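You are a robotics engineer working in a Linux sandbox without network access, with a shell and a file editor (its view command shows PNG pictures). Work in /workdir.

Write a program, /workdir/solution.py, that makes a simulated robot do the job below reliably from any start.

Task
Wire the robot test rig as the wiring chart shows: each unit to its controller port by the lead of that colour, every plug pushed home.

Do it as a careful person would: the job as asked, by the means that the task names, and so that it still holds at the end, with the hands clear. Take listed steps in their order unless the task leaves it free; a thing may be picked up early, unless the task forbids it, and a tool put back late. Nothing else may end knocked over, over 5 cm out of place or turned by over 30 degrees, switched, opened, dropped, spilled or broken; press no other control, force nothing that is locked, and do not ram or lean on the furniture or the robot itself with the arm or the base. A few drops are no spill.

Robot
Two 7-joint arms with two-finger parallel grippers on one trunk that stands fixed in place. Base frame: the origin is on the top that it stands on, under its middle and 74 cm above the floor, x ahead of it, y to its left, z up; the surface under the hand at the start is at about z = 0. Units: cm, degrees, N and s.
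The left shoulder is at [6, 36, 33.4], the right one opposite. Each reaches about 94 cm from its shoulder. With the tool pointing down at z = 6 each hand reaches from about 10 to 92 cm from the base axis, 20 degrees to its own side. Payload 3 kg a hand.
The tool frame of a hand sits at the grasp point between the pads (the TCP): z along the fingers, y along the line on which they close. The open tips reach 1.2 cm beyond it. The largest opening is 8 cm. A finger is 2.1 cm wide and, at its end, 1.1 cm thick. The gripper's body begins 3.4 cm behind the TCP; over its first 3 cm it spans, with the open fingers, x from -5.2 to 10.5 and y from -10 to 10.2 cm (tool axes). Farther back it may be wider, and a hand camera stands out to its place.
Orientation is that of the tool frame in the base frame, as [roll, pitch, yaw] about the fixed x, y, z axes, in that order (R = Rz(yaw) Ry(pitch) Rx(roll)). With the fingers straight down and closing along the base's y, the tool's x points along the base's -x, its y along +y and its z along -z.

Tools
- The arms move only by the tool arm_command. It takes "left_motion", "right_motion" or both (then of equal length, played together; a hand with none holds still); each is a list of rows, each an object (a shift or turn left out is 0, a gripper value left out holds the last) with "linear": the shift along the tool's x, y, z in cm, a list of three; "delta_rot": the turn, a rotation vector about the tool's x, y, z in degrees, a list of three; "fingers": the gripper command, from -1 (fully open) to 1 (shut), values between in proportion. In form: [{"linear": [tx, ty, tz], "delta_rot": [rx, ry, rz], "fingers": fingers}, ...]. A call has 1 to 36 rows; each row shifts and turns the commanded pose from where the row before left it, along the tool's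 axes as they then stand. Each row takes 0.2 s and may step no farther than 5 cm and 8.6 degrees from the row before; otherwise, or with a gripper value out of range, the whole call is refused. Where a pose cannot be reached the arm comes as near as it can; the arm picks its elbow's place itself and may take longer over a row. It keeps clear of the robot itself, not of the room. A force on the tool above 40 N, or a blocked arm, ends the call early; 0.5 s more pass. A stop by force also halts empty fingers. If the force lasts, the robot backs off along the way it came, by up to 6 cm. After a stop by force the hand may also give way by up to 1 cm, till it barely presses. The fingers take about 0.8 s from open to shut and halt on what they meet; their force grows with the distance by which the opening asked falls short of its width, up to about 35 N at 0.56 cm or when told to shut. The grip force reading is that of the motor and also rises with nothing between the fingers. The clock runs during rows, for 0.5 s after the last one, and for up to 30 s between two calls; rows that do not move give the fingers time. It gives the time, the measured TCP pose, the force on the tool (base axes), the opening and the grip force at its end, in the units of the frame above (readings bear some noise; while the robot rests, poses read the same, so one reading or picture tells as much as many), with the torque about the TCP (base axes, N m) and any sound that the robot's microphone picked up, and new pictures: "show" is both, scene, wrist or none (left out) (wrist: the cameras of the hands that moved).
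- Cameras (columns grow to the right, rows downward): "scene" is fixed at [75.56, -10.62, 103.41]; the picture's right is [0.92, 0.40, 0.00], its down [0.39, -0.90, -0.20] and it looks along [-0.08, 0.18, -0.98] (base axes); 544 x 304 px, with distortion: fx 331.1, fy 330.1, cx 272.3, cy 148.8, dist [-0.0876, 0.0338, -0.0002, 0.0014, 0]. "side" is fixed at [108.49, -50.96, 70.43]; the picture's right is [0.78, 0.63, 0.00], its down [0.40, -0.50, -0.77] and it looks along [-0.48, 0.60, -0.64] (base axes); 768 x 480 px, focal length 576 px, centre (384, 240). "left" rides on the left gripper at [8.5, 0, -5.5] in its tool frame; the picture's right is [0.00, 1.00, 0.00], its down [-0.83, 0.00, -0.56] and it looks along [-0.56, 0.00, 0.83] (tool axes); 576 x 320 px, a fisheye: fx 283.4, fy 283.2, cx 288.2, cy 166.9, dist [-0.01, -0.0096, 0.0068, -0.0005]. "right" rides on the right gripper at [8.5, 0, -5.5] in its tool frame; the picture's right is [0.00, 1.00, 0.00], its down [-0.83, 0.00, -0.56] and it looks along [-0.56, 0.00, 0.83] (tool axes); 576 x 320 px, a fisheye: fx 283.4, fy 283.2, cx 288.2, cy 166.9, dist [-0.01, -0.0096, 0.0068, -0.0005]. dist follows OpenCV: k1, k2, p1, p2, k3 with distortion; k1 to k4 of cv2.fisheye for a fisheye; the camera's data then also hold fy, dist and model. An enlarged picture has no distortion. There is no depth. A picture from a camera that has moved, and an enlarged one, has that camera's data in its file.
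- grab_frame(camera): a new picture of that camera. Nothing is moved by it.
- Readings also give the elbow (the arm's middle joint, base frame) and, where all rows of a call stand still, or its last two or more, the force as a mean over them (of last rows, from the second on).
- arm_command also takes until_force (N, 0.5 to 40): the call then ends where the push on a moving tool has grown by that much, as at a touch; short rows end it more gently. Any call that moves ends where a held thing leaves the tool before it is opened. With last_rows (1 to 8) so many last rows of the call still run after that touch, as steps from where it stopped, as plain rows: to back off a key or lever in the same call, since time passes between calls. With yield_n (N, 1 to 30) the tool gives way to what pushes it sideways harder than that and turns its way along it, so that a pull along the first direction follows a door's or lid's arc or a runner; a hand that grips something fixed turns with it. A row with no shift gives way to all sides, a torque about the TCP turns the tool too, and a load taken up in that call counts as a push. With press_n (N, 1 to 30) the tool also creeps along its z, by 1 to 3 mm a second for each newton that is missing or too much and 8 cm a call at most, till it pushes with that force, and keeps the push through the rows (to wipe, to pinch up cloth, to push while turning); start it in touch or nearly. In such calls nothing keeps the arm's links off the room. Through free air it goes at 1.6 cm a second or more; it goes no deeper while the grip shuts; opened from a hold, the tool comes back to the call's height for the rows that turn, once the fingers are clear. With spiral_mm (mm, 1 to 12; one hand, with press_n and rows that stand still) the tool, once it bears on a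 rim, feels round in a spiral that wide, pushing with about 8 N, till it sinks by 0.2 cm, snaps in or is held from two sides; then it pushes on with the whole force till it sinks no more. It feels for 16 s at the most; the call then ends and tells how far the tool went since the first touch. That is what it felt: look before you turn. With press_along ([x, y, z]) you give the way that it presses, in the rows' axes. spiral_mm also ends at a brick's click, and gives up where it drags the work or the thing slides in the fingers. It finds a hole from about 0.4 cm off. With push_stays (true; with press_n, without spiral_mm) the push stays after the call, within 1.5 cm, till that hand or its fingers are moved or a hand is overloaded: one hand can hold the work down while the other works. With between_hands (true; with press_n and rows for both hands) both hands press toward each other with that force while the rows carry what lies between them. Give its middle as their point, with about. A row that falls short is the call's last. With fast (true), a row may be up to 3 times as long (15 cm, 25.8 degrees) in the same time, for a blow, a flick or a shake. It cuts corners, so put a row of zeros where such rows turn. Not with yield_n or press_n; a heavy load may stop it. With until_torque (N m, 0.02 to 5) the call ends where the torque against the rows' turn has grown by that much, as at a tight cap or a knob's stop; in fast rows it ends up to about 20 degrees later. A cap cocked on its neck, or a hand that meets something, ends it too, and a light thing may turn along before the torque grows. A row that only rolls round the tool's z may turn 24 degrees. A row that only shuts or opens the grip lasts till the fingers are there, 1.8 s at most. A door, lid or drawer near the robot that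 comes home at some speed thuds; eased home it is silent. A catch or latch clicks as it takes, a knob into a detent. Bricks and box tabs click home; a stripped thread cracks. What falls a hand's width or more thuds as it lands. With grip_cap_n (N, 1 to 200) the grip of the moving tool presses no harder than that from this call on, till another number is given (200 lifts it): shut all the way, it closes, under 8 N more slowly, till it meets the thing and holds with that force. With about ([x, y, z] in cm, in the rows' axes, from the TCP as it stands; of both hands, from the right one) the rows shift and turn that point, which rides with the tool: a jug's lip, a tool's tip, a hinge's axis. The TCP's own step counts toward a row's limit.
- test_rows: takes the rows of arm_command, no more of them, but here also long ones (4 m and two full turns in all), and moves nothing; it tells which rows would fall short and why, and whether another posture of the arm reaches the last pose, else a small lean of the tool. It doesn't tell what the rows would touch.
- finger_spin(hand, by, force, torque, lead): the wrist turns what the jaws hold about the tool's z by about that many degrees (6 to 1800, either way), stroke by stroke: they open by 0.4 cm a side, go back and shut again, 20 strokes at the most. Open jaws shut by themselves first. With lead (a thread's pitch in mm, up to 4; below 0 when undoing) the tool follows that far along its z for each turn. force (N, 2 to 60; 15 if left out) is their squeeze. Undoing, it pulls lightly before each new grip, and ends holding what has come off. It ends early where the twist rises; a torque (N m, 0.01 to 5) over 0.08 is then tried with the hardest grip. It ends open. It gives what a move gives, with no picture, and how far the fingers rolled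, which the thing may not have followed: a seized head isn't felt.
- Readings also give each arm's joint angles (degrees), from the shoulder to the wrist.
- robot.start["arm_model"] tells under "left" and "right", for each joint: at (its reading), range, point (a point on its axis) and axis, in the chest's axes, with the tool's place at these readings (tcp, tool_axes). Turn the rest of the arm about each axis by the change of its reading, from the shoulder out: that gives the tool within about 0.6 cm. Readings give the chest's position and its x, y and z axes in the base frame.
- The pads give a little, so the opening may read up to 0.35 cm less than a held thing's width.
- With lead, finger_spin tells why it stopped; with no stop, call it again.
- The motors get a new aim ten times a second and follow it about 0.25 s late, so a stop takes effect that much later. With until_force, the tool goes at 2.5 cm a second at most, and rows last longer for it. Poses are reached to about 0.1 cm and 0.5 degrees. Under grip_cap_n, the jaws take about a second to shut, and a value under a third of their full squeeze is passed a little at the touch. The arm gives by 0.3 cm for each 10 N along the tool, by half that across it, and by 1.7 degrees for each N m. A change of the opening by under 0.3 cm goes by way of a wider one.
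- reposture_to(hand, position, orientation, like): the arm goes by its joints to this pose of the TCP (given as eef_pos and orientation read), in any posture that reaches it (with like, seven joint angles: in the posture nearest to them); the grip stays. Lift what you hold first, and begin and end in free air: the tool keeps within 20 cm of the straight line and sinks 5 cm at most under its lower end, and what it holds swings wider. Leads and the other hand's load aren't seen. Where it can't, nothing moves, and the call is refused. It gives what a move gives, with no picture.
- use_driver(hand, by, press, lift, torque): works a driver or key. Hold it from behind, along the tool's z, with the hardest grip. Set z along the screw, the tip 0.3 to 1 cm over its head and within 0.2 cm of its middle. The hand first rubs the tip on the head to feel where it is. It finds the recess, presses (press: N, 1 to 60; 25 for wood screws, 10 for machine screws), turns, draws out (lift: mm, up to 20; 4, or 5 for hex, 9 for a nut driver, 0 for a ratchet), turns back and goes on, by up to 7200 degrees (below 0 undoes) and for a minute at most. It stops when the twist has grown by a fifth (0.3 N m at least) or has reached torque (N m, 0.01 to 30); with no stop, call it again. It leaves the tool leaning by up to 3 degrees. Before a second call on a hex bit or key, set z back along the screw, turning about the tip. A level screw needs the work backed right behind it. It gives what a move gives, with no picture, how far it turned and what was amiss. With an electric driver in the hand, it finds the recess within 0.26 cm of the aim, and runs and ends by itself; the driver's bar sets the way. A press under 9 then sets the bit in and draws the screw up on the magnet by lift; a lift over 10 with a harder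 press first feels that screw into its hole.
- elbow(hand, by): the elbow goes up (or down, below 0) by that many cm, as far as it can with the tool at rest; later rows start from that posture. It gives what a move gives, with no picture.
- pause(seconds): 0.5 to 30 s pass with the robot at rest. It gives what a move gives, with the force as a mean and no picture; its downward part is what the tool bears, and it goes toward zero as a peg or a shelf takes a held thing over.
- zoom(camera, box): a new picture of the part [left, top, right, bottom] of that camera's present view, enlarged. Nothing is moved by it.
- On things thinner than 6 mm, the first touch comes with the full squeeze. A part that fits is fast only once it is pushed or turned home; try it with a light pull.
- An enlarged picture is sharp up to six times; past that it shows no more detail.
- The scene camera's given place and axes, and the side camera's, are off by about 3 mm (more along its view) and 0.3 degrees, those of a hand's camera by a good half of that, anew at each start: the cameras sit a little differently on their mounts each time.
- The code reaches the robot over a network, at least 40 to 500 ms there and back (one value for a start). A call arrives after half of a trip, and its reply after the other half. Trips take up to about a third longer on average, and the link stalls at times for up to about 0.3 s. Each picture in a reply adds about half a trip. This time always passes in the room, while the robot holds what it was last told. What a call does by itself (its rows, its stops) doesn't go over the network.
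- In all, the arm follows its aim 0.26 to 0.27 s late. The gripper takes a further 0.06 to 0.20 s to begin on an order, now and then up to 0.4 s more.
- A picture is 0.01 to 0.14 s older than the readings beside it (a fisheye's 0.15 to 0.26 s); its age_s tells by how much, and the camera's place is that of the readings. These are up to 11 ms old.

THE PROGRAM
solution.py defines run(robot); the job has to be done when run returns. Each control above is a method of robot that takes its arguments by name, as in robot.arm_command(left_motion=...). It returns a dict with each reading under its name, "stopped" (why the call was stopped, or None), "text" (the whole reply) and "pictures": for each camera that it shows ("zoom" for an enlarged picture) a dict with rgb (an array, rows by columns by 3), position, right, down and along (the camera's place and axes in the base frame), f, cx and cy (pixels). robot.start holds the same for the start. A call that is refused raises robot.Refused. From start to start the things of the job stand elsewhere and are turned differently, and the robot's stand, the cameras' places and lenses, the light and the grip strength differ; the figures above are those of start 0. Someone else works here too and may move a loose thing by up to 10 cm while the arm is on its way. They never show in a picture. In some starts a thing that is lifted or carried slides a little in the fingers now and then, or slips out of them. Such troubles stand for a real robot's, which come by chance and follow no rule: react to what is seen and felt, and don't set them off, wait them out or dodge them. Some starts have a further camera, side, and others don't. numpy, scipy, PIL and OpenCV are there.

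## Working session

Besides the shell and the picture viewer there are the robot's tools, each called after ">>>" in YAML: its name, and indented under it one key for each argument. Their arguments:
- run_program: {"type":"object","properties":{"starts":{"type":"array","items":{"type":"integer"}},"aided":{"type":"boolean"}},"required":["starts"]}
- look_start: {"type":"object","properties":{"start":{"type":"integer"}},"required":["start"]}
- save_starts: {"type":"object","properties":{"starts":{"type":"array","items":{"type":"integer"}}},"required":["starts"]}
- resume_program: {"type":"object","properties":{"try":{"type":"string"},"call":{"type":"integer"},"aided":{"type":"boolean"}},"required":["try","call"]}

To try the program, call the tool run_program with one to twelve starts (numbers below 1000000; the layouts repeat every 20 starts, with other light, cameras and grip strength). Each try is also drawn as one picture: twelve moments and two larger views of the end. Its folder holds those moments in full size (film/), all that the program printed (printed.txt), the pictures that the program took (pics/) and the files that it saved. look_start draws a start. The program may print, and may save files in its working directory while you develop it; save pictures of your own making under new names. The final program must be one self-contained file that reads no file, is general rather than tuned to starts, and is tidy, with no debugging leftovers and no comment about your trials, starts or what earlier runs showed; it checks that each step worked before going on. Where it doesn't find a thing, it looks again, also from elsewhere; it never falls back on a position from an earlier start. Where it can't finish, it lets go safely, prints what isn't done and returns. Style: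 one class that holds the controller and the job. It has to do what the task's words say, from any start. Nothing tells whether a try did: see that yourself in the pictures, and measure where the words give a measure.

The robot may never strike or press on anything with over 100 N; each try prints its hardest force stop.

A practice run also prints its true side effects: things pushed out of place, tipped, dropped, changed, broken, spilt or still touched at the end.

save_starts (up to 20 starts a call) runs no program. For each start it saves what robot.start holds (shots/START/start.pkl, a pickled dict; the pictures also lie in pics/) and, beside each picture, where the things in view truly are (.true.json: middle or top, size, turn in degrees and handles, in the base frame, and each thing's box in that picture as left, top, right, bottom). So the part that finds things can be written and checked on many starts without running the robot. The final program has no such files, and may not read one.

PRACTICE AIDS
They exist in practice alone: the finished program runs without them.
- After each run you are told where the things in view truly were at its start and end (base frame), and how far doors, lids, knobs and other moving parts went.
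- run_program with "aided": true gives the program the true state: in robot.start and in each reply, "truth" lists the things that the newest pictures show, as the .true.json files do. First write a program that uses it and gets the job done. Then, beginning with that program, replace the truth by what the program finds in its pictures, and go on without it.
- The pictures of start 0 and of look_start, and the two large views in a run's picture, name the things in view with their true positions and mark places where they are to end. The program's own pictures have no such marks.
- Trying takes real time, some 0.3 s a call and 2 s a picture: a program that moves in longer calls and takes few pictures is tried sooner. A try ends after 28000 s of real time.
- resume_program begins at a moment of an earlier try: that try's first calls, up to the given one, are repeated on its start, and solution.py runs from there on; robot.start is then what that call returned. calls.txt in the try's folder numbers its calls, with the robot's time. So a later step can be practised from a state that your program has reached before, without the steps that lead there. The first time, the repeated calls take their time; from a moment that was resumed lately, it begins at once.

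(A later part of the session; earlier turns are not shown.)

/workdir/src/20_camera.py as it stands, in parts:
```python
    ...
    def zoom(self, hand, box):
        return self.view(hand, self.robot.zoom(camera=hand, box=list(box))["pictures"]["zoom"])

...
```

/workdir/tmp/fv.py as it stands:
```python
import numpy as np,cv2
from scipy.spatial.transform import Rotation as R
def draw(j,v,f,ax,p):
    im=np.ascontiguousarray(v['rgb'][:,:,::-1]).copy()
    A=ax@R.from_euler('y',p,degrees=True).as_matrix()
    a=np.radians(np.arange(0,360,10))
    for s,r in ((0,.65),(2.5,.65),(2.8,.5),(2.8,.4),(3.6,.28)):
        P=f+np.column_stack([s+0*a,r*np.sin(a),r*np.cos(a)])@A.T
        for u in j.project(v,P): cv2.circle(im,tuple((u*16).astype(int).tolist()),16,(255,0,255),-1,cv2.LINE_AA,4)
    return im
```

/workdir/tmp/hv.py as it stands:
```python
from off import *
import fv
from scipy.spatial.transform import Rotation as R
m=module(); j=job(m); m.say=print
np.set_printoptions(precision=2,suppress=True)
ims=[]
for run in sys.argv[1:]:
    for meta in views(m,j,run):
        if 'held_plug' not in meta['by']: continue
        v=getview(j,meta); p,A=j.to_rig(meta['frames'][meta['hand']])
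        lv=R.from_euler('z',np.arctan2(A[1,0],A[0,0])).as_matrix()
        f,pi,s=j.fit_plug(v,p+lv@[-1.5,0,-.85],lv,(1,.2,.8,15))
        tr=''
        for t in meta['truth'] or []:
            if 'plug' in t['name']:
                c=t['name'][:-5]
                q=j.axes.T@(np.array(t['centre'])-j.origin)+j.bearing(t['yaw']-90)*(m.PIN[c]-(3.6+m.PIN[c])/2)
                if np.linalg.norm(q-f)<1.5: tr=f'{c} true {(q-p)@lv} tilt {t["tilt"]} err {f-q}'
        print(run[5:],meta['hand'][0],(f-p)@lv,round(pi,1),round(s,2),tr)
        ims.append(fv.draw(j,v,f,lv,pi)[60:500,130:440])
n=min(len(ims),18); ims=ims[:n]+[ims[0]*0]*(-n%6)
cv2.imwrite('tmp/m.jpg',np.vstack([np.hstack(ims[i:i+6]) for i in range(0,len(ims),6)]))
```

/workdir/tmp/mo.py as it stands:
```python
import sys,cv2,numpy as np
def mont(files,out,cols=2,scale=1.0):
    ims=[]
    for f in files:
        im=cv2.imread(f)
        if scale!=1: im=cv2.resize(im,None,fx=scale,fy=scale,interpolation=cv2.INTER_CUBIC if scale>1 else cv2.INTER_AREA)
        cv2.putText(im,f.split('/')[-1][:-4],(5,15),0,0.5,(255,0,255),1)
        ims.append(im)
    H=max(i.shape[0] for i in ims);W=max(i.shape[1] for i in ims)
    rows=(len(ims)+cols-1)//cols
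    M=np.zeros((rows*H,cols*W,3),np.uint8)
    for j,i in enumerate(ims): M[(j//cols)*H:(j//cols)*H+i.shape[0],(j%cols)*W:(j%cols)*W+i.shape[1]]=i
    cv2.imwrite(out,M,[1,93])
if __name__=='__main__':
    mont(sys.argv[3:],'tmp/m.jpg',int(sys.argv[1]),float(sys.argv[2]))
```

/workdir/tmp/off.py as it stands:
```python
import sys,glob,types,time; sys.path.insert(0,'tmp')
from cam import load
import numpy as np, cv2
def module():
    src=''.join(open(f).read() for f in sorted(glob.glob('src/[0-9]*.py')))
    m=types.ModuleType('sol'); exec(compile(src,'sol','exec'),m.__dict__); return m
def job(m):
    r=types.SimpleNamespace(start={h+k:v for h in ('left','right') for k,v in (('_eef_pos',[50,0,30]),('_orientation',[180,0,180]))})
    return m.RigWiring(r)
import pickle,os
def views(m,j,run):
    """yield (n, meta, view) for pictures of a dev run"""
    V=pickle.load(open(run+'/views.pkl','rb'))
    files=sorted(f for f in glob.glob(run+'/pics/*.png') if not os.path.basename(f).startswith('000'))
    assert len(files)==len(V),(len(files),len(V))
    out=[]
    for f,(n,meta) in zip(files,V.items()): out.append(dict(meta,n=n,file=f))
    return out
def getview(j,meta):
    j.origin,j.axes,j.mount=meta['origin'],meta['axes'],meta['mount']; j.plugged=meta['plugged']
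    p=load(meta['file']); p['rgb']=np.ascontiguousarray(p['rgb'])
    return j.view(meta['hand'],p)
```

>>> run_program:
  starts: [0,3,5,6,8,10]
  aided: true

```text
start 0: the program ran to its end; ended at 957 s after 424 calls; force stops 0; side effects: none; picture: runs/009_start0/film.png
truly, at the start (base frame, cm): red lead middle [68.6, 10.0, 0.3]; red plug middle [58.3, 6.7, 0.7], turned 94.0 degrees; red plug middle [57.1, 12.6, 0.7], turned 87.0 degrees; yellow lead middle [64.8, -23.8, 0.3]; yellow plug middle [54.2, -19.5, 0.7], turned 58.0 degrees; yellow plug middle [57.8, -15.2, 0.7], turned 53.0 degrees; blue lead middle [61.0, 13.4, 0.4]; blue plug middle [52.5, 5.8, 0.6], turned 114.0 degrees; blue plug middle [48.6, 13.8, 0.6], turned 97.0 degrees; white lead middle [66.4, -7.0, 0.3]; white plug middle [55.1, -4.9, 0.7], turned 65.0 degrees; white plug middle [57.6, 0.4, 0.7], turned 65.0 degrees; green lead middle [67.6, 34.4, 0.3]; green plug middle [57.5, 29.6, 0.7], turned 101.0 degrees; green plug middle [56.4, 35.3, 0.7], turned 101.0 degrees; purple lead middle [65.1, -29.5, 0.4]
truly, at the end (base frame, cm): red lead middle [55.6, -15.8, 1.8]; red plug middle [47.3, -28.5, 2.8], turned 92.0 degrees; red plug middle [47.4, -6.5, 2.8], turned 89.0 degrees; yellow lead middle [57.0, -10.3, 1.3]; yellow plug middle [47.3, -20.8, 2.8], turned 91.0 degrees; yellow plug middle [47.3, 0.3, 2.8], turned 89.0 degrees; blue lead middle [54.9, -6.4, 2.5]; blue plug middle [47.1, -13.0, 2.8], turned 91.0 degrees; blue plug middle [47.1, 7.0, 2.8], turned 88.0 degrees; white lead middle [57.1, 7.3, 1.6]; white plug middle [47.1, -3.1, 2.8], turned 91.0 degrees; white plug middle [47.1, 17.0, 2.8], turned 90.0 degrees; green lead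 middle [56.9, 14.1, 1.3]; green plug middle [47.3, 3.7, 2.8], turned 91.0 degrees; green plug middle [47.3, 24.8, 2.8], turned 89.0 degrees; purple lead middle [56.8, 21.4, 1.4]
plugged 12 maps 28

start 3: the program ran to its end; ended at 593 s after 283 calls; force stops 0; side effects: none; picture: runs/009_start3/film.png
truly, at the start (base frame, cm): red lead middle [64.6, 12.2, 0.3]; red plug middle [53.3, 11.0, 0.7], turned 81.0 degrees; red plug middle [54.2, 16.8, 0.7], turned 81.0 degrees; yellow lead middle [71.0, -12.3, 0.3]; yellow plug middle [59.7, -12.4, 0.7], turned 76.0 degrees; yellow plug middle [61.1, -6.8, 0.7], turned 76.0 degrees; blue lead middle [70.5, 28.0, 0.4]; blue plug middle [59.7, 22.4, 0.7], turned 106.0 degrees; blue plug middle [60.1, 27.2, 0.7], turned 117.0 degrees; white lead middle [60.6, 0.3, 0.3]; white plug middle [52.5, -7.9, 0.7], turned 121.0 degrees; white plug middle [49.5, -2.9, 0.7], turned 121.0 degrees; green lead middle [64.4, 34.6, 0.4]; green plug middle [53.6, 34.0, 0.6], turned 76.0 degrees; green plug middle [54.0, 39.7, 0.7], turned 77.0 degrees; purple lead middle [68.0, -24.9, 0.3]
truly, at the end (base frame, cm): red lead middle [64.3, 12.2, 0.3]; red plug middle [54.2, 3.7, 0.7], turned 116.0 degrees; red plug middle [54.0, 20.2, 0.7], turned 67.0 degrees; yellow lead middle [57.0, -5.7, 1.5]; yellow plug middle [47.3, -15.8, 2.8], turned 90.0 degrees; yellow plug middle [47.3, 5.2, 2.8], turned 88.0 degrees; blue lead middle [57.1, 2.4, 1.7]; blue plug middle [47.1, -8.0, 2.8], turned 91.0 degrees; blue plug middle [47.2, 12.1, 2.8], turned 90.0 degrees; white lead middle [59.7, -5.6, 0.3]; white plug middle [48.8, -9.3, 0.7], turned 98.0 degrees; white plug middle [48.5, -4.3, 0.7], turned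 96.0 degrees; green lead middle [63.2, 10.0, 0.8]; green plug middle [48.8, 15.6, 0.7], turned 65.0 degrees; green plug middle [71.4, 18.9, 0.7], turned 2.0 degrees; purple lead middle [68.0, -24.9, 0.3]
plugged 4 maps 31

start 5: the program ran to its end; ended at 863 s after 407 calls; force stops 0; side effects: none; picture: runs/009_start5/film.png
truly, at the start (base frame, cm): red lead middle [60.4, -3.4, 0.5]; red plug middle [49.7, 0.0, 0.7], turned 58.0 degrees; red plug middle [52.9, 5.1, 0.7], turned 54.0 degrees; yellow lead middle [56.5, -22.6, 0.3]; yellow plug middle [45.7, -26.0, 0.7], turned 93.0 degrees; yellow plug middle [45.4, -20.2, 0.7], turned 93.0 degrees; blue lead middle [54.6, 7.7, 0.5]; blue plug middle [43.8, 6.0, 0.7], turned 91.0 degrees; blue plug middle [43.7, 11.8, 0.7], turned 91.0 degrees; white lead middle [57.1, -2.7, 0.4]; white plug middle [49.6, -11.5, 0.6], turned 125.0 degrees; white plug middle [46.4, -6.7, 0.6], turned 125.0 degrees; green lead middle [58.8, 20.8, 0.3]; green plug middle [48.2, 24.8, 0.7], turned 54.0 degrees; green plug middle [51.6, 29.5, 0.7], turned 54.0 degrees; purple lead middle [64.9, -35.6, 0.3]
truly, at the end (base frame, cm): red lead middle [55.0, -9.4, 1.0]; red plug middle [42.3, -11.5, 2.8], turned 89.0 degrees; red plug middle [48.1, -9.9, 0.9], turned 132.0 degrees; yellow lead middle [51.9, -15.2, 1.2]; yellow plug middle [42.3, -25.8, 2.8], turned 91.0 degrees; yellow plug middle [42.3, -4.7, 2.8], turned 89.0 degrees; blue lead middle [52.2, -8.3, 1.7]; blue plug middle [42.1, -18.0, 2.8], turned 90.0 degrees; blue plug middle [42.1, 2.1, 2.8], turned 89.0 degrees; white lead middle [52.0, 2.4, 1.5]; white plug middle [42.1, 12.0, 2.8], turned -90.0 degrees; white plug middle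 [42.1, -8.1, 2.8], turned -90.0 degrees; green lead middle [52.0, 9.1, 1.6]; green plug middle [42.3, -1.3, 2.8], turned 90.0 degrees; green plug middle [42.3, 19.8, 2.8], turned 90.0 degrees; purple lead middle [51.8, 16.6, 1.6]
plugged 12 maps 28

start 6: the program ran to its end; ended at 871 s after 437 calls; force stops 2, the hardest at 49 N; side effects: none; picture: runs/009_start6/film.png
truly, at the start (base frame, cm): red lead middle [71.1, -0.1, 0.4]; red plug middle [60.8, -3.7, 0.7], turned 93.0 degrees; red plug middle [59.8, 1.8, 0.7], turned 95.0 degrees; yellow lead middle [65.5, -22.1, 0.4]; yellow plug middle [54.4, -24.8, 0.7], turned 88.0 degrees; yellow plug middle [54.8, -19.1, 0.7], turned 89.0 degrees; blue lead middle [61.5, 6.2, 0.3]; blue plug middle [51.3, 0.3, 0.7], turned 100.0 degrees; blue plug middle [50.4, 6.0, 0.7], turned 100.0 degrees; white lead middle [60.4, -4.0, 0.3]; white plug middle [50.6, -10.2, 0.7], turned 108.0 degrees; white plug middle [48.9, -4.6, 0.7], turned 107.0 degrees; green lead middle [65.4, 26.9, 0.3]; green plug middle [54.2, 25.9, 0.7], turned 80.0 degrees; green plug middle [55.2, 31.6, 0.7], turned 80.0 degrees; purple lead middle [67.2, -25.5, 0.4]
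truly, at the end (base frame, cm): red lead middle [56.8, -22.5, 1.5]; red plug middle [47.3, -33.6, 2.8], turned 91.0 degrees; red plug middle [47.4, -11.5, 2.9], turned 89.0 degrees; yellow lead middle [57.0, -15.3, 1.4]; yellow plug middle [47.3, -25.8, 2.8], turned 91.0 degrees; yellow plug middle [47.3, -4.7, 2.8], turned 89.0 degrees; blue lead middle [57.2, -7.0, 1.7]; blue plug middle [47.3, -18.0, 2.8], turned 91.0 degrees; blue plug middle [47.4, 2.1, 2.8], turned 90.0 degrees; white lead middle [62.5, 6.1, 0.9]; white plug middle [66.0, -10.2, 0.7], turned 179.0 degrees; white plug middle [47.1, 12.0, 2.8], turned 90.0 degrees; green lead middle [65.4, 26.9, 0.3]; green plug middle [54.2, 25.9, 0.7], turned 80.0 degrees; green plug middle [55.1, 31.6, 0.7], turned 80.0 degrees; purple lead middle [56.3, 15.2, 1.4]
plugged 9 maps 30

start 8: the program ran to its end; ended at 830 s after 391 calls; force stops 6, the hardest at 40 N; side effects: none; picture: runs/009_start8/film.png
truly, at the start (base frame, cm): red lead middle [60.9, -2.5, 0.3]; red plug middle [49.6, -2.3, 0.7], turned 74.0 degrees; red plug middle [51.2, 3.3, 0.7], turned 74.0 degrees; yellow lead middle [59.2, -22.5, 0.3]; yellow plug middle [47.5, -24.7, 0.7], turned 90.0 degrees; yellow plug middle [49.1, -19.1, 0.7], turned 90.0 degrees; blue lead middle [56.6, 7.9, 0.3]; blue plug middle [45.1, 7.6, 0.7], turned 77.0 degrees; blue plug middle [46.5, 13.3, 0.7], turned 77.0 degrees; white lead middle [64.8, -13.8, 0.3]; white plug middle [54.6, -14.9, 0.7], turned 75.0 degrees; white plug middle [53.3, -9.1, 0.7], turned 74.0 degrees; green lead middle [54.4, 17.2, 0.3]; green plug middle [43.4, 20.1, 0.7], turned 61.0 degrees; green plug middle [46.3, 25.1, 0.7], turned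 61.0 degrees; purple lead middle [63.2, -33.1, 0.5]
truly, at the end (base frame, cm): red lead middle [51.8, -22.5, 1.5]; red plug middle [42.4, -33.6, 2.8], turned 91.0 degrees; red plug middle [42.3, -11.5, 2.8], turned 89.0 degrees; yellow lead middle [52.0, -15.1, 1.1]; yellow plug middle [42.3, -25.8, 2.8], turned 91.0 degrees; yellow plug middle [42.4, -4.7, 2.7], turned 89.0 degrees; blue lead middle [52.1, -7.8, 1.5]; blue plug middle [42.1, -18.0, 2.8], turned 90.0 degrees; blue plug middle [42.1, 2.1, 2.8], turned 90.0 degrees; white lead middle [52.1, 1.9, 1.3]; white plug middle [42.1, -8.1, 2.8], turned 90.0 degrees; white plug middle [42.1, 12.0, 2.8], turned 90.0 degrees; green lead middle [52.0, 9.0, 1.5]; green plug middle [42.3, -1.3, 2.8], turned 90.0 degrees; green plug middle [42.3, 19.8, 2.8], turned 89.0 degrees; purple lead middle [51.6, 16.9, 1.8]
plugged 12 maps 27

start 10: the program ran to its end; ended at 1098 s after 449 calls; force stops 1, the hardest at 40 N; side effects: none; picture: runs/009_start10/film.png
truly, at the start (base frame, cm): red lead middle [64.0, 24.8, 0.3]; red plug middle [53.0, 22.1, 0.7], turned 89.0 degrees; red plug middle [53.1, 27.9, 0.7], turned 89.0 degrees; yellow lead middle [62.3, 4.1, 0.3]; yellow plug middle [52.0, -0.6, 0.7], turned 100.0 degrees; yellow plug middle [51.0, 5.1, 0.7], turned 100.0 degrees; blue lead middle [63.3, 33.3, 0.3]; blue plug middle [51.8, 33.4, 0.7], turned 75.0 degrees; blue plug middle [53.3, 39.0, 0.7], turned 75.0 degrees; white lead middle [56.9, 15.9, 0.3]; white plug middle [46.8, 10.4, 0.7], turned 103.0 degrees; white plug middle [45.4, 16.1, 0.7], turned 103.0 degrees; green lead middle [56.2, 39.2, 0.4]; green plug middle [45.0, 40.4, 0.7], turned 69.0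 degrees; green plug middle [47.0, 45.9, 0.7], turned 69.0 degrees; purple lead middle [65.0, -7.8, 0.3]
truly, at the end (base frame, cm): red lead middle [51.7, -2.3, 1.5]; red plug middle [42.4, -13.6, 2.9], turned 90.0 degrees; red plug middle [42.4, 8.5, 2.9], turned 89.0 degrees; yellow lead middle [52.0, 4.8, 1.4]; yellow plug middle [42.3, -5.8, 2.8], turned 91.0 degrees; yellow plug middle [42.3, 15.3, 2.8], turned 89.0 degrees; blue lead middle [52.2, 12.3, 1.5]; blue plug middle [42.2, 2.0, 2.8], turned 90.0 degrees; blue plug middle [42.1, 22.1, 2.8], turned 90.0 degrees; white lead middle [51.8, 20.2, 1.2]; white plug middle [42.2, 11.9, 2.8], turned 91.0 degrees; white plug middle [42.1, 32.0, 2.8], turned 89.0 degrees; green lead middle [51.9, 28.8, 1.5]; green plug middle [42.3, 18.7, 2.8], turned 90.0 degrees; green plug middle [42.3, 39.8, 2.8], turned 90.0 degrees; purple lead middle [51.8, 36.7, 1.5]
plugged 12 maps 29
```

```bash
cd /workdir && cat > tmp/ev.py <<'EOF'
import sys,re
for run in sys.argv[1:]:
    print(run); n=0; line=''
    for l in open(run+'/log.txt'):
        l=l.strip()
        if l.startswith('=='):
            if line: print(line)
            n+=1; l=re.sub(r'\s+',' ',l); l=re.sub(r"(-?\d+\.\d)\d",r"\1",l.replace("plug ","").replace("'","").replace('True','T').replace('False','F')); l=l[:l.rfind('[')]
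            line=f'{n}{l[2:]}'
        elif l.startswith('shift plan'):
            m=re.findall(r'-?\d+\.\d*',l); h=re.search('left|right',l).group()[0]
            line+=f' SHIFT{m[0]} {h} s{m[1]} ->({float(m[7]):.0f},{float(m[8]):.0f},{float(m[10]):.0f})'
        elif l.startswith('held'): line+=' h'+re.sub(r'\s+',' ',l[5:]).replace(' -0. ',' ').replace(' 0. ',' ')
        elif l.startswith('pressed'): line+=' p'+l[9:].split()[0]+(' snap' if 'True' in l else ' NOSNAP')
        elif l.startswith('TROUBLE'): line+=' !!'+l[8:].split(';')[0].replace('stopped in ','').replace('the force on the tool ','F ')[:70]
        elif 'passed its limit' in l or 'blocked' in l: line+=' **LIMIT'+l.split()[0]
        elif l.startswith('note'): line+=' '+l
    print(line)
EOF
python3 tmp/ev.py runs/009_start{0,3,5}
```

```text
runs/009_start0
1 yellow to 5 [ 10.4 -16.2 -36.5] 76 (right, 17) T  h[-1.37 -0.86] -0.8 p0. snap
2 yellow to 1 [ 6.4 -21.2 41.2] 76 None T  SHIFT9.4 r s5.0 ->(14,-15,45)
3 yellow to 1 [ 10.7 -18.5 46.9] 76 (right, 17) T  h[-1.7 -1.25] 0.0 p-0.16 snap
4 red to 0 [10.7 4.5 4.1] 76 (right, 17) F  SHIFT13.7 l s5.5 ->(21,2,0)
5 red to 0 [14.5 1.1 9.7] 76 (right, 17) T  h[-1.38 -0.81] -0.4 p-0. snap
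6 red to 3 [ 14.7 3.2 -85.3] 76 (right, 17) T  SHIFT8.9 r s1.5 ->(6,-11,0)
7 red to 3 [ 4.9 -8.2 -24.1] 76 (right, 21) F  SHIFT28.5 r s15.5 ->(20,-21,-58)
8 red to 3 [ 10.5 -8.9 -52.3] 76 (right, 17) F  SHIFT25.9 r s13.0 ->(24,-21,4)
9 red to 3 [ 14.1 -14.2 -40.7] 76 (right, 17) F  SHIFT21.7 r s5.5 ->(24,-23,15)
10 red to 3 [ 17.1 -22.4 -5.3] 76 (right, 17) F  SHIFT19.1 r s5.0 ->(13,-15,-52)
11 red to 3 [ 8.3 -13.6 -23.7] 76 (right, 17) F  SHIFT25.5 r s9.5 ->(22,-22,15)
12 red to 3 [ 12.1 -25.2 22.0] 76 (right, 17) T  h[-1.39 -0.82] -2.3 p0.01 snap
13 green to 6 [ 9.9 27.3 10.4] 76 (left, 17) T  h[-1.37 -0.87] 0.7 p-0.06 snap
14 green to 10 [ 11.7 28.1 -72.6 ] 76 None T  SHIFT6.8 l s1.5 ->(17,24,150)
15 green to 10 [ 13.5 23.5 -69.8] 76 None T  SHIFT6.8 l s1.5 ->(20,22,150) !!row 3 (left hand): the held thing left the tool
16 green to 10 [ 19.2 23.5 -80.4] 76 None T  SHIFT6.9 l s1.5 ->(11,15,150)
17 green to 10 [ 9.7 15.9 -38.4] 76 (left, 17) T  h[-1.49 -0.94] 0.4 p-0.08 snap
18 purple to 11 [ 6.7 -32.0 11.1] 76 None F  SHIFT18.8 r s5.5 ->(12,-16,-18)
19 purple to 11 [ 6.5 -14.4 -18.2] 76 (left, 17) T  h[-1.4 -0.95] -4.4 p-0.11 snap
20 purple to 8 [13.8 -4.0 92.9] 76 (left, 17) F  SHIFT14.9 l s6.5 ->(18,9,86)
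21 purple to 8 [17.1 2.9 87.9] 76 (left, 17) T  h[-1.65 -0.83] 0.7 p-0.06 snap
22 white to 9 [ 11.1 0.2 -29.3] 76 (left, 17) T  h[-1.34 -0.86] -0.6 p0.09 snap
23 white to 4 [ 5.8 -9.7 30.3] 76 None F  SHIFT24.4 l s12.5 ->(19,6,108)
24 white to 4 [18.9 -6.1 91.7 ] 76 (left, 17) T  h[-1.32 -0.78] -0.6 p0.1 snap
25 blue to 2 [ 12.4 -1.4 -90. ] 76 (right, 17) T  SHIFT6.5 r s1.5 ->(18,-4,-90)
26 blue to 2 [ 18.5 -2.2 -111.2] 76 (right, 17) T  h[-1.35 -1.03] -2.2 p-0.02 snap
27 blue to 7 [ 21.1 -4.8 -96.2] 76 (right, 17) T  h[-1.4 -0.88] 0.3 p-0.02 snap
runs/009_start3
1 yellow to 5 [ 13.5 -13.4 -13.6] 76 (left, 17) T  h[-1.42 -0.81] 0.5 p-0.14 snap
2 yellow to 1 [ 12.2 -20.0 54.6] 76 (right, 17) T  h[-1.4 -0.85] 0.3 p-0.19 snap
3 blue to 2 [12.5 15. 16.0] 76 (left, 17) T  h[-1.73 -1.17] -0.2 p-0.47 snap
4 blue to 7 [ 9.9 18.7 -67.0] 76 None F  SHIFT20.0 l s5.0 ->(22,-1,218)
5 blue to 7 [17.0 -0.6 3.3] 76 (left, 17) F  SHIFT20.7 l s9.5 ->(15,6,18)
6 blue to 7 [8.7 6.6 9.4] 76 (left, 17) F  SHIFT101.5 l s5.5 ->(23,0,83)
7 blue to 7 [19.6 -2.8 52.2] 57 (left, 17) F  SHIFT186.7 l s5.0 ->(18,-17,80) !!the fingers came down on something
8 blue to 7 [19.4 -2.7 46.6] 63 (left, 17) F  SHIFT168.3 l s5.0 ->(19,-17,76)
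9 blue to 7 [ 17.2 -21.5 65.9] 55 (left, 17) F  SHIFT135.9 l s5.0 ->(16,5,-48) !!the fingers came down on something
10 blue to 7 [ 16.9 -20.9 57.7] 55 (left, 17) F  SHIFT140.5 r s5.5 ->(15,4,-67)
11 blue to 7 [ 10.1 5.9 -17.4] 15 (left, 17) T  h[-1.46 -0.94] -1.3 p-0.19 snap
12 green to 6 [ 0.3 15.4 -36.1] 76 None T  !!the lead cannot be gripped anywhere
13 green to 6 [ 0.4 15.4 -36.5] 76 None T  !!the lead cannot be gripped anywhere
14 green to 6 [ 0.2 15.5 -35.7] 76 None T  !!the lead cannot be gripped anywhere
15 green to 6 [ 0.4 15.5 -36.9] 76 None T  !!the lead cannot be gripped anywhere
16 green to 6 [ 0.4 15.5 -36.6] 76 None T  !!the lead cannot be gripped anywhere
17 green to 6 [ 0.4 15.4 -36.7] 76 None T  !!the lead cannot be gripped anywhere
18 green to 6 [ 0.3 15.5 -36.5] 76 None T  !!the lead cannot be gripped anywhere
19 green to 6 [ 0.4 15.5 -37.0] 76 None T  !!the lead cannot be gripped anywhere
20 green to 6 [ 0.4 15.4 -36.4] 76 None T  !!the lead cannot be gripped anywhere
21 green to 6 [ 0.4 15.4 -36.6] 76 None T  !!the lead cannot be gripped anywhere
22 green to 6 [ 0.3 15.5 -36.8] 76 None T  !!the lead cannot be gripped anywhere
23 green to 6 [ 0.4 15.5 -37.0] 76 None T  !!the lead cannot be gripped anywhere
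24 green to 6 [ 0.4 15.5 -36.6] 76 None T  !!the lead cannot be gripped anywhere
25 green to 6 [ 0.4 15.4 -36.8] 76 None T  !!the lead cannot be gripped anywhere
26 green to 6 [ 0.3 15.5 -36.4] 76 None T  SHIFT250.5 l s20.5 ->(25,17,0) !!row 5 (left hand): F changed by as much as was asked
27 green to 6 [ 0.9 17.1 -46.9] 76 None T  SHIFT28.3 l s15.5 ->(19,5,123)
28 green to 10 [ 22.5 12.7 -89.7] 76 None T  SHIFT8.6 l s1.5 ->(13,17,150)
29 green to 6 [ 1.7 14.1 -37.2] 76 None T  SHIFT15.8 l s8.5 ->(13,5,-23)
30 green to 10 [ 14.4 13.1 -69.2] 76 None F  SHIFT15.6 l s6.5 ->(25,11,154)
runs/009_start5
1 yellow to 5 [ 2.6 -17.2 2.9] 76 (right, 17) T  h[-1.72 -1.12] -0.2 p-0.24 snap
2 yellow to 1 [ 3.7 -23.2 40.4] 76 None T  SHIFT14.7 r s8.0 ->(16,-18,26)
3 yellow to 1 [ 10.0 -22.2 48.8] 76 (right, 17) T  h[-1.52 -0.85] 0.6 p-0.1 snap
4 red to 0 [ 7.4 3.7 -31.6] 76 (right, 17) T  h[-1.57 -0.86] 0.4 p-0.06 snap
5 red to 3 [ 14.0 4.3 -82.2] 76 (right, 17) F  SHIFT16.6 r s6.0 ->(14,-12,30)
6 red to 3 [ 7.4 -11.9 16.3] 76 (right, 17) F  SHIFT31.3 r s16.0 ->(22,-9,-58) !!row 4 (right hand): F changed by as much as was asked
7 red to 3 [ 6.8 -11.4 21.9] 76 (right, 17) F  SHIFT32.0 r s16.5 ->(22,-8,-50) !!row 3 (right hand): F changed by as much as was asked
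8 red to 3 [ 6.3 -10.8 17.7] 76 (right, 17) F  SHIFT30.5 r s16.5 ->(25,-11,-55) !!row 4 (right hand): F changed by as much as was asked
9 red to 3 [ 6.7 -10.3 12.1] 76 (right, 17) F  SHIFT30.3 r s16.5 ->(24,-14,-63) !!row 3 (right hand): F changed by as much as was asked
10 red to 3 [ 7.4 -9.9 8.0] 76 (right, 17) F  SHIFT30.7 r s16.5 ->(24,-7,-30)
11 red to 3 [ 7.4 -23.2 24.5] 76 (right, 17) F  SHIFT14.3 r s7.0 ->(21,-17,44)
12 red to 3 [ 15.9 -20.5 29.8] 76 (right, 17) T  h[-1.58 -0.77] 0.4 p-0.13 snap
13 white to 9 [ 6.2 -6.8 15.3] 76 (left, 17) F  SHIFT33.0 r s17.5 ->(28,-1,-40)
14 white to 9 [12.1 -3.8 26.8] 76 (left, 17) F  SHIFT20.6 r s9.5 ->(28,-1,-81)
15 white to 9 [ 24.7 7.4 -67.3] 76 (left, 17) T  h[-1.31 -0.96] 1.3 p-0.05 snap
16 white to 4 [10.9 -1.1 3.7] 76 (right, 17) F  SHIFT17.4 l s8.0 ->(24,8,117)
17 white to 4 [ 27.3 0.6 117.5] 76 (left, 17) T  h[-1.72 -0.87] -0.1 p-0.02 snap
18 blue to 2 [ 1.0 8.6 -4.9] 76 None T  SHIFT13.6 l s5.5 ->(11,3,-7)
19 blue to 2 [5.0 3.2 2.3] 76 (right, 17) T  h[-1.6 -0.91] 0.1 p-0.13 snap
20 blue to 7 [ 3.4 11.9 -48.6 ] 76 None T  SHIFT24.7 r s11.0 ->(21,1,-94)
21 blue to 7 [ 15.1 6.8 -69.2] 76 (left, 17) F  SHIFT12.3 r s6.5 ->(21,-0,-86)
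22 blue to 7 [ 20.5 6.1 -85.6] 76 (right, 17) T  h[-1.67 -0.85] 0.4 p-0.17 snap
23 green to 6 [ 5.6 28.7 -27.7] 76 (right, 21) T  h[-1.56 -0.91] 0.7 p-0.1 snap
24 green to 10 [ 11.1 28.0 -71.4] 76 (right, 17) T  h[-1.5 -0.91] 0.1 p-0.19 snap
25 purple to 11 [ 13.9 -24.6 -25.4] 76 None T  SHIFT13.8 r s1.5 ->(22,1,-60)
26 purple to 11 [ 21.2 1.6 -66.3] 76 (left, 17) T  h[-1.51 -0.8 ] 0.6 p-0.11 snap
27 purple to 8 [21.8 5.2 98.6] 76 (left, 17) T  h[-1.45 -0.91] -0.0 p-0.06 snap
```

```bash
cd /workdir && cat > tmp/mm.sh <<'EOF'
#!/bin/bash
# mm.sh run cols scale n n n...
r=$1; c=$2; s=$3; shift 3
python3 tmp/mo.py $c $s $(for n in "$@"; do printf "runs/$r/map%02d.png " $n; done)
EOF
chmod +x tmp/mm.sh; tmp/mm.sh 009_start0 3 0.62 2 6 7 8 9 12 14 15 17 18 20 22 23 25 28
```

```text
(no output)
```

View /workdir/tmp/m.jpg

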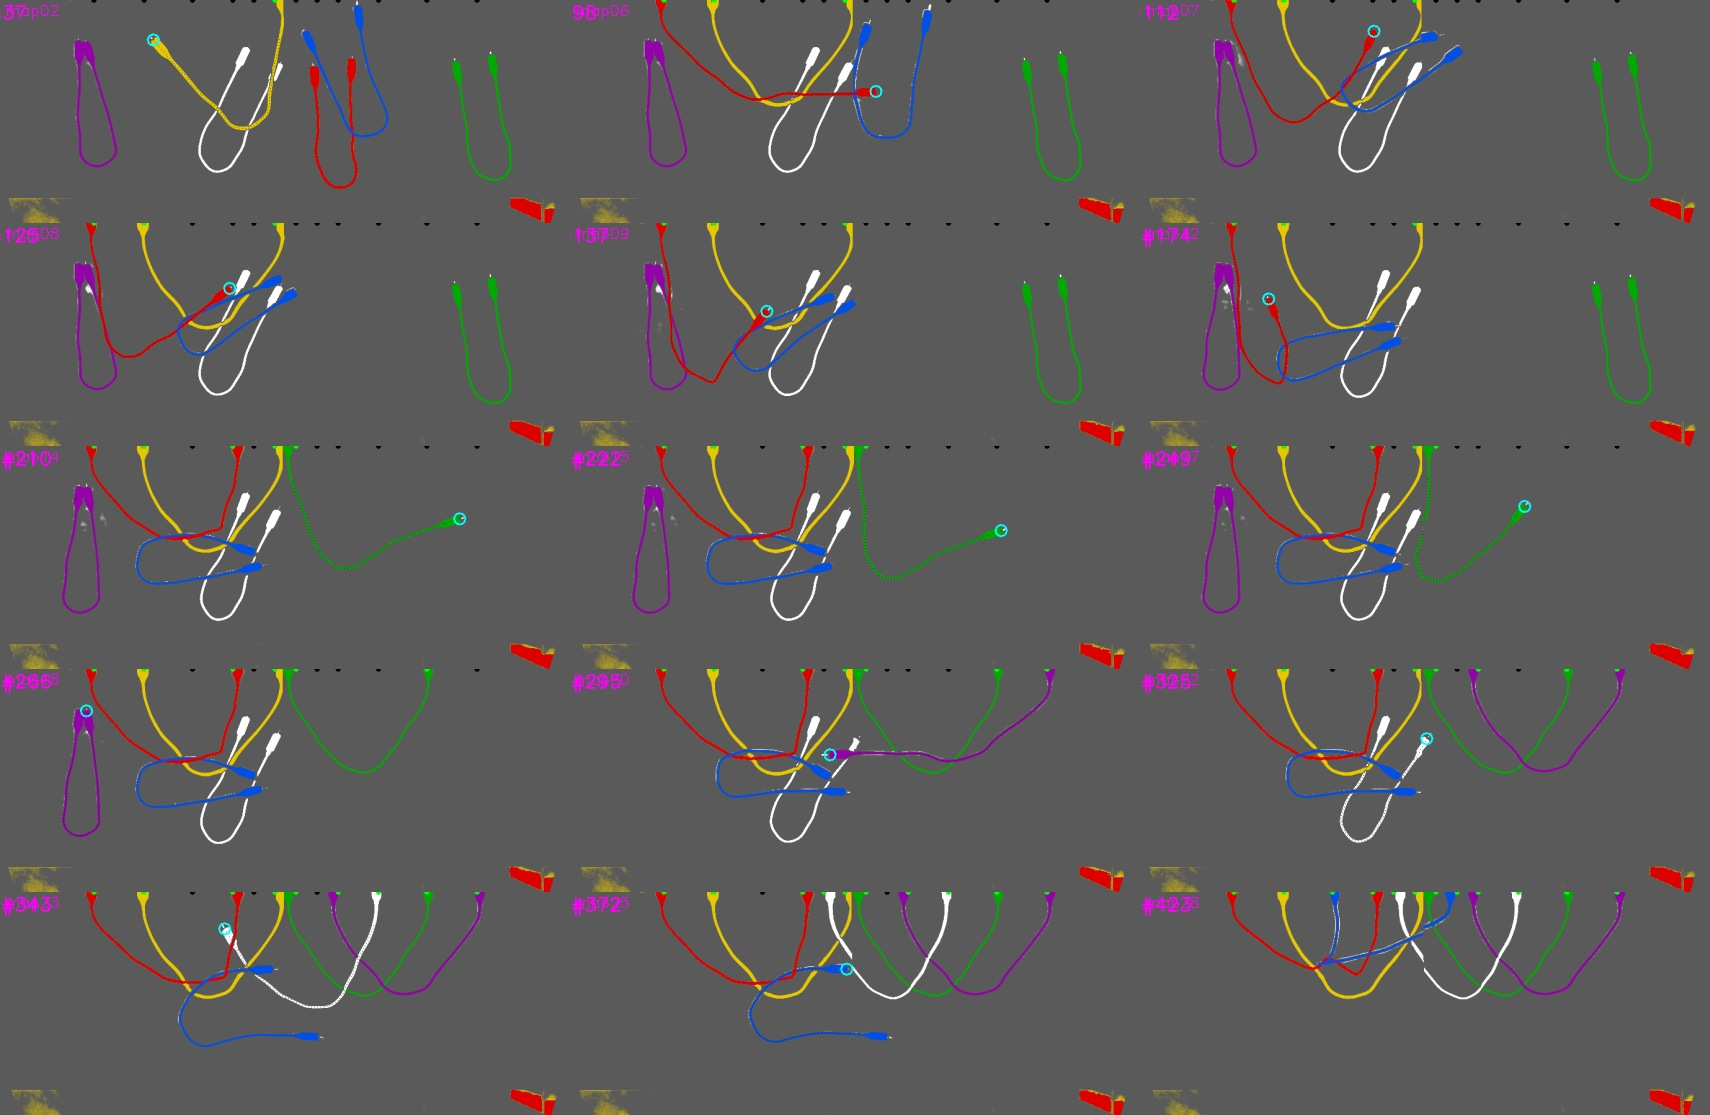

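```bash
cd /workdir && python3 tmp/mo.py 3 0.62 runs/009_start3/map{03,04,05,07,11,12}.png runs/009_start5/map{04,05,06,10,12,28}.png runs/009_start6/map{08,16,30}.png; python3 tmp/ev.py runs/009_start{6,8,10} | grep -E 'runs|!!|\*\*|NOSNAP'; grep -n -B3 -A8 'LIMIT\|passed its' runs/009_start8/log.txt | cut -c1-260 | head -30
```

```text
runs/009_start6
4 purple to 8 [11.5 9.8 53.2] 76 (left, 17) F  SHIFT21.5 l s11.0 ->(25,21,-16) **LIMIT#68 !!row 1 (left hand): F passed its limit at 40 N (the readings are from a
22 white to 9 [ 1.4 -1.6 -2.9] 76 (left, 21) F  SHIFT21.7 r s10.5 ->(17,-3,-90) !!row 15 (right hand): F changed by as much as was asked
27 white to 4 [ 4.1 -5.6 40.5 ] 76 None T  SHIFT19.1 l s7.0 ->(22,-0,86) !!row 6 (left hand): F changed by as much as was asked **LIMIT#407 !!row 2 (left hand): F passed its limit at 49 N (the readings are from a
28 white to 4 [11.7 -6.0 63.3] 76 (right, 17) F  SHIFT11.6 l s5.0 ->(20,-3,90) !!row 4 (left hand): F changed by as much as was asked
runs/009_start8
1 yellow to 5 [ 6.5 -16.0 0.3 ] 76 (right, 17) T  !!row 6 (right hand): the held thing left the tool
2 yellow to 5 [ 5.6 -12.8 -12.0] 76 (right, 17) T  !!row 4 (right hand): the held thing left the tool
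4 yellow to 1 [ 4.9 -22.0 34.8] 76 None T  SHIFT9.4 r s5.0 ->(13,-19,30) **LIMIT#70
10 white to 4 [ 13.7 -12.4 78.4] 76 (left, 17) F  SHIFT15.1 r s7.5 ->(19,1,-94) **LIMIT#160 !!row 1 (right hand): F passed its limit at 40 N (the readings are from 
16 green to 6 [ 0.5 23.8 -24.0] 76 None T  SHIFT15.4 l s8.0 ->(12,18,-30) **LIMIT#245 !!row 2 (left hand): F passed its limit at 40 N (the readings are from a **LIMIT#246
17 green to 6 [ 0.7 23.7 -21.3] 76 None T  SHIFT14.0 l s7.0 ->(13,18,-15) **LIMIT#257 !!row 1 (left hand): F passed its limit at 40 N (the readings are from a
22 purple to 11 [ 11.5 -34.6 34.3] 76 None F  SHIFT30.8 r s11.0 ->(25,-9,-64) **LIMIT#326
runs/009_start10
8 blue to 7 [ 14.4 17.8 -85.8] 76 None F  SHIFT40.4 l s20.5 ->(21,18,252) !!row 5 (left hand): F changed by as much as was asked
9 blue to 7 [ 14.7 18.6 -94.1] 76 None F  SHIFT23.0 l s6.0 ->(11,8,180) **LIMIT#157 !!row 1 (left hand): F passed its limit at 40 N (the readings are from a
13 red to 0 [10.4 5. 0. ] 76 (left, 17) T  !!row 8 (left hand): F changed by as much as was asked
76-#67 t=121 l10 [  5.83  49.49  29.97  -0.16 -10.3 ] err[-0.17 -0.02 -0.03] F[0.2, 0.6, 0.1] w8.01 r10 [  9.07 -19.15  20.12  34.64  -0.1 ] err[-0.01  0.04  0.12] F[0.0, -0.9, 0.4] w2.26  
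77-#68 t=122 r5 [  9.1  -19.14   7.18  34.64  -0.1 ] err[0.02 0.05 0.01] F[0.3, -0.4, -0.3] w1.54  
78-#69 t=124 r4 [  9.   -19.2    2.95  34.64  -0.1 ] err[-0.08 -0.01 -0.02] F[0.0, -0.8, -0.5] w1.54  
79:#70 t=126 r4 [  8.89 -19.18   1.21  34.64   0.  ] err[-0.17  0.02  0.03] F[0.3, -0.9, -0.5] w1.54 {'until_force': 6} STOP row 4 (right hand): the force on the tool passed its limit at 40 N (the readings are from after the stop)
80-#71 t=127 r2 [  8.9  -19.19   1.21  34.64  -0.1 ] err[ 0.01 -0.01  0.  ] F[-0.5, -0.7, -0.4] w0.27  
81-#72 t=131 r5 [ 13.38 -19.05   4.73  29.94   0.1 ] err[ 0.03  0.01 -0.04] F[-0.2, 1.0, 0.0] w0.27 {'until_force': 7} 
82-#73 t=133 r5 [ 13.39 -19.04   1.56  29.94   0.1 ] err[ 0.04  0.02 -0.01] F[-0.1, -0.1, -0.1] w0.27 {'until_force': 5} 
83-#74 t=134 r2 [ 13.38 -19.04   1.56  29.94   0.1 ] err[ 0.02  0.01 -0.01] F[-0.1, -0.2, -1.0] w2.28  
84-#75 t=136 r6 [ 13.45 -19.01  14.02  29.94   0.1 ] err[0.08 0.04 0.02] F[0.1, -0.1, 0.0] w2.28  
85-#76 t=139 l11 [ 18.8   19.82  29.96  -0.36 -12.  ] err[-0.2  -0.18 -0.04] F[0.2, 0.2, 0.7] w8.01 r11 [ 18.94 -19.95  30.     0.14 -12.3 ] err[-0.06  0.05  0.  ] F[-0.5, 0.6, -0.1] w2.28  
86-#77 zoom {'camera': 'left', 'box': [125, 0, 451, 240]}
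87-#78 zoom {'camera': 'right', 'box': [125, 0, 451, 240]}
--
182-#157 t=320 r5 [  15.55   -5.23    7.28 -105.06   -0.  ] err[ 0.05 -0.07  0.11] F[0.6, 0.2, -0.6] w1.57  
183-#158 t=322 r4 [  15.47   -5.19    3.   -105.06   -0.  ] err[-0.03 -0.03  0.03] F[0.4, 0.3, 0.2] w1.57  
184-#159 t=324 r5 [  15.47   -5.11    1.2  -105.06    0.  ] err[-0.02  0.06  0.05] F[-0.6, 0.8, 3.2] w1.63 {'until_force': 6} 
185:#160 t=324 r2 [  15.52   -5.13    1.2  -105.06   -0.1 ] err[0.03 0.02 0.04] F[-1.1, -0.1, -0.1] w1.38  STOP row 1 (right hand): the force on the tool passed its limit at 40 N (the readings are from after the stop)
186:TROUBLE stopped in row 1 (right hand): the force on the tool passed its limit at 40 N (the readings are from after the stop); the commanded pose is now the measured one
187-#161 t=326 r2 [  15.51   -5.13    1.2  -105.06    0.  ] err[-0.01  0.    0.  ] F[1.0, -0.6, -0.2] w1.38 {'until_force': 8} 
188-#162 t=327 r2 [  15.53   -5.16    1.94 -105.06   -0.1 ] err[ 0.01 -0.03 -0.06] F[-0.4, -0.2, -0.1] w1.38 {'until_force': 5} 
189-#163 t=328 r2 [  15.54   -5.15    2.03 -105.06   -0.2 ] err[ 0.02 -0.01  0.04] F[-0.4, 0.7, 0.3] w2.34  
190-#164 t=330 r6 [  15.46   -5.15   13.94 -104.96    0.1 ] err[-0.07 -0.01 -0.06] F[-0.3, 0.0, -0.3] w2.34  
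191-#165 t=334 l17 [ 15.09  22.79  30.06   0.14 -12.  ] err[ 0.09 -0.21  0.06] F[-0.7, -1.6, -1.2] w2.27 r17 [ 14.98 -22.97  30.01  -0.06 -12.1 ] err[-0.02  0.03  0.01] F[0.1, -1.1, -0.8] w2.34  
192-#166 zoom {'camera': 'left', 'box': [125, 0, 451, 240]}
193-#167 zoom {'camera': 'right', 'box': [125, 0, 451, 240]}
194-== white to 4 plug [ 13.74 -12.35  77.89] 76 ('left', 17) False [0.94 0.94]
--
283-#242 t=509 l5 [  7.82  20.52   7.17 -24.06   0.1 ] err[-0.08 -0.07  0.  ] F[0.0, -0.3, 0.5] w1.63  
284-#243 t=510 l4 [  7.86  20.56   3.06 -23.96  -0.  ] err[-0.04 -0.03  0.09] F[-0.5, -0.2, 0.3] w1.63  
285-#244 t=512 l5 [  7.9   20.58   1.21 -24.06   0.  ] err[ 0.01 -0.    0.11] F[0.2, 1.1, 2.5] w1.56 {'until_force': 6} 
```

View /workdir/tmp/m.jpg

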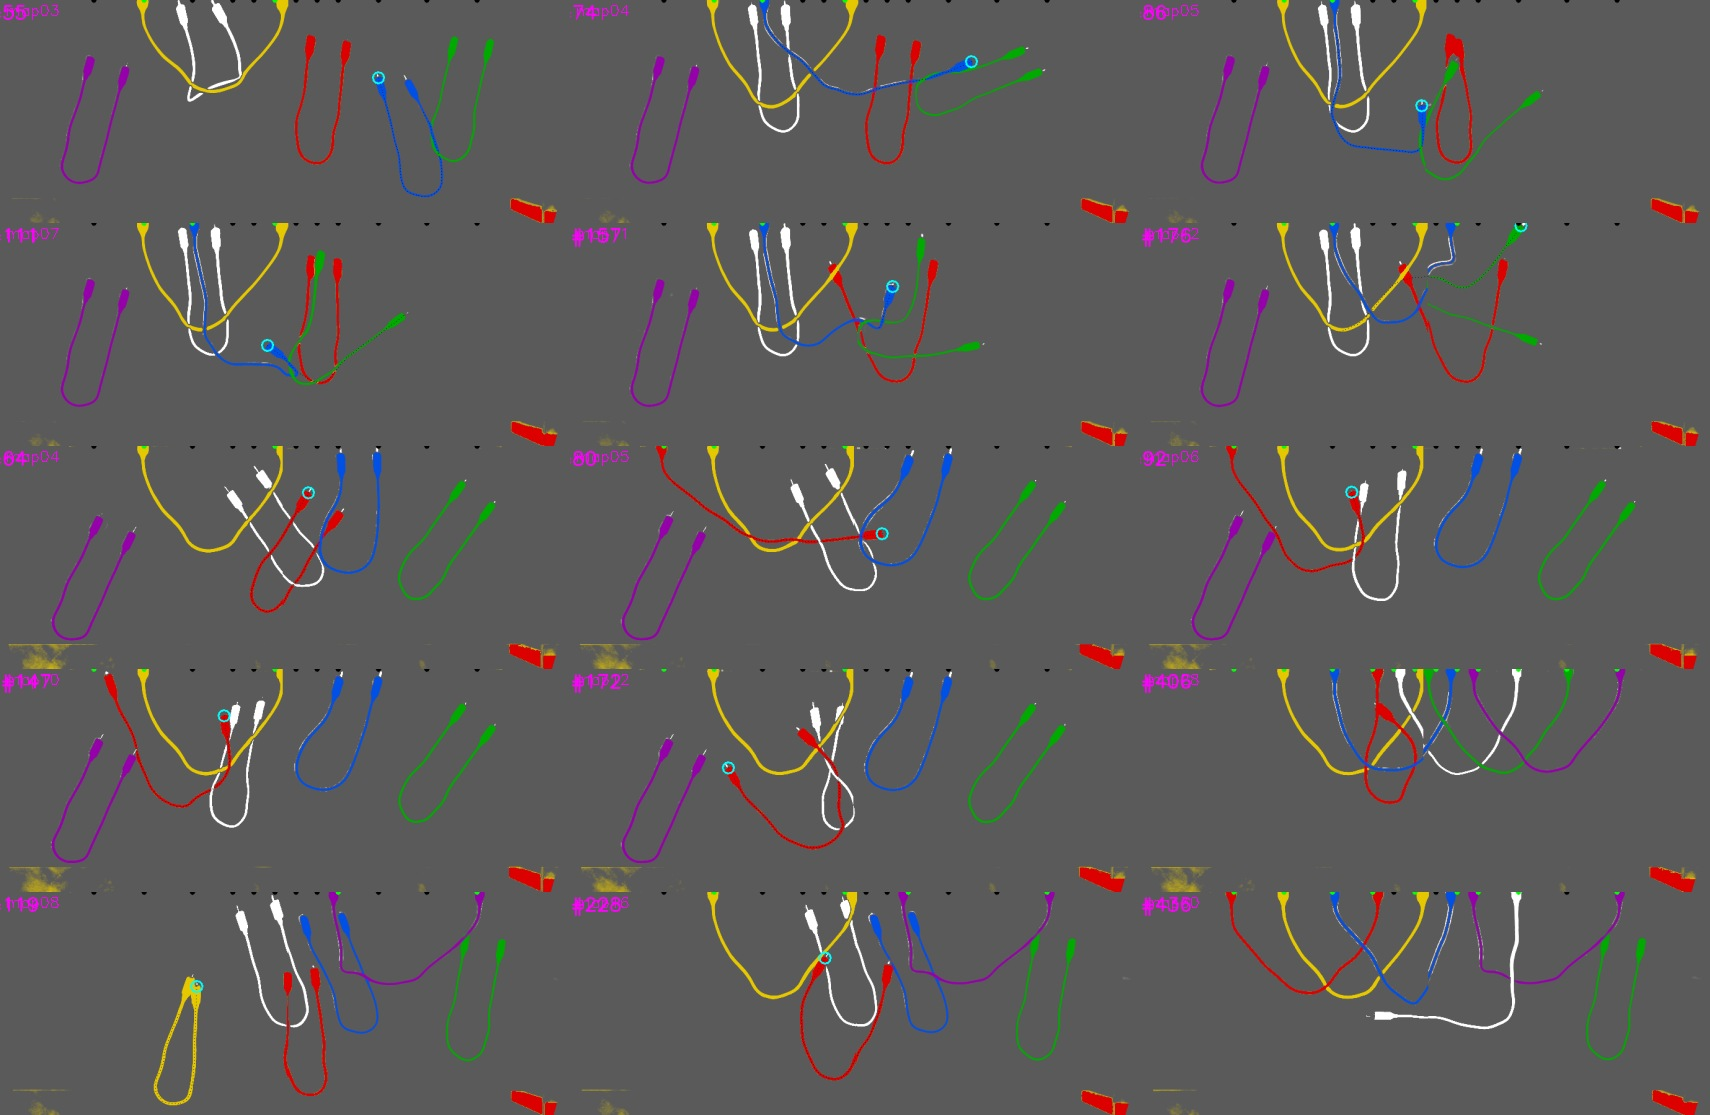

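```bash
cd /workdir
python3 - <<'EOF'
import cv2,glob,numpy as np
ims=[]
for r in ('0','8'):
    f=sorted(glob.glob(f'runs/009_start{r}/pics/*zoom.png'))[-2:]
    ims.append(np.hstack([cv2.resize(cv2.imread(x)[300:560,:],None,fx=1.5,fy=1.5) for x in f]))
cv2.imwrite('tmp/m.jpg',np.vstack(ims))
EOF
```

```text
(no output)
```

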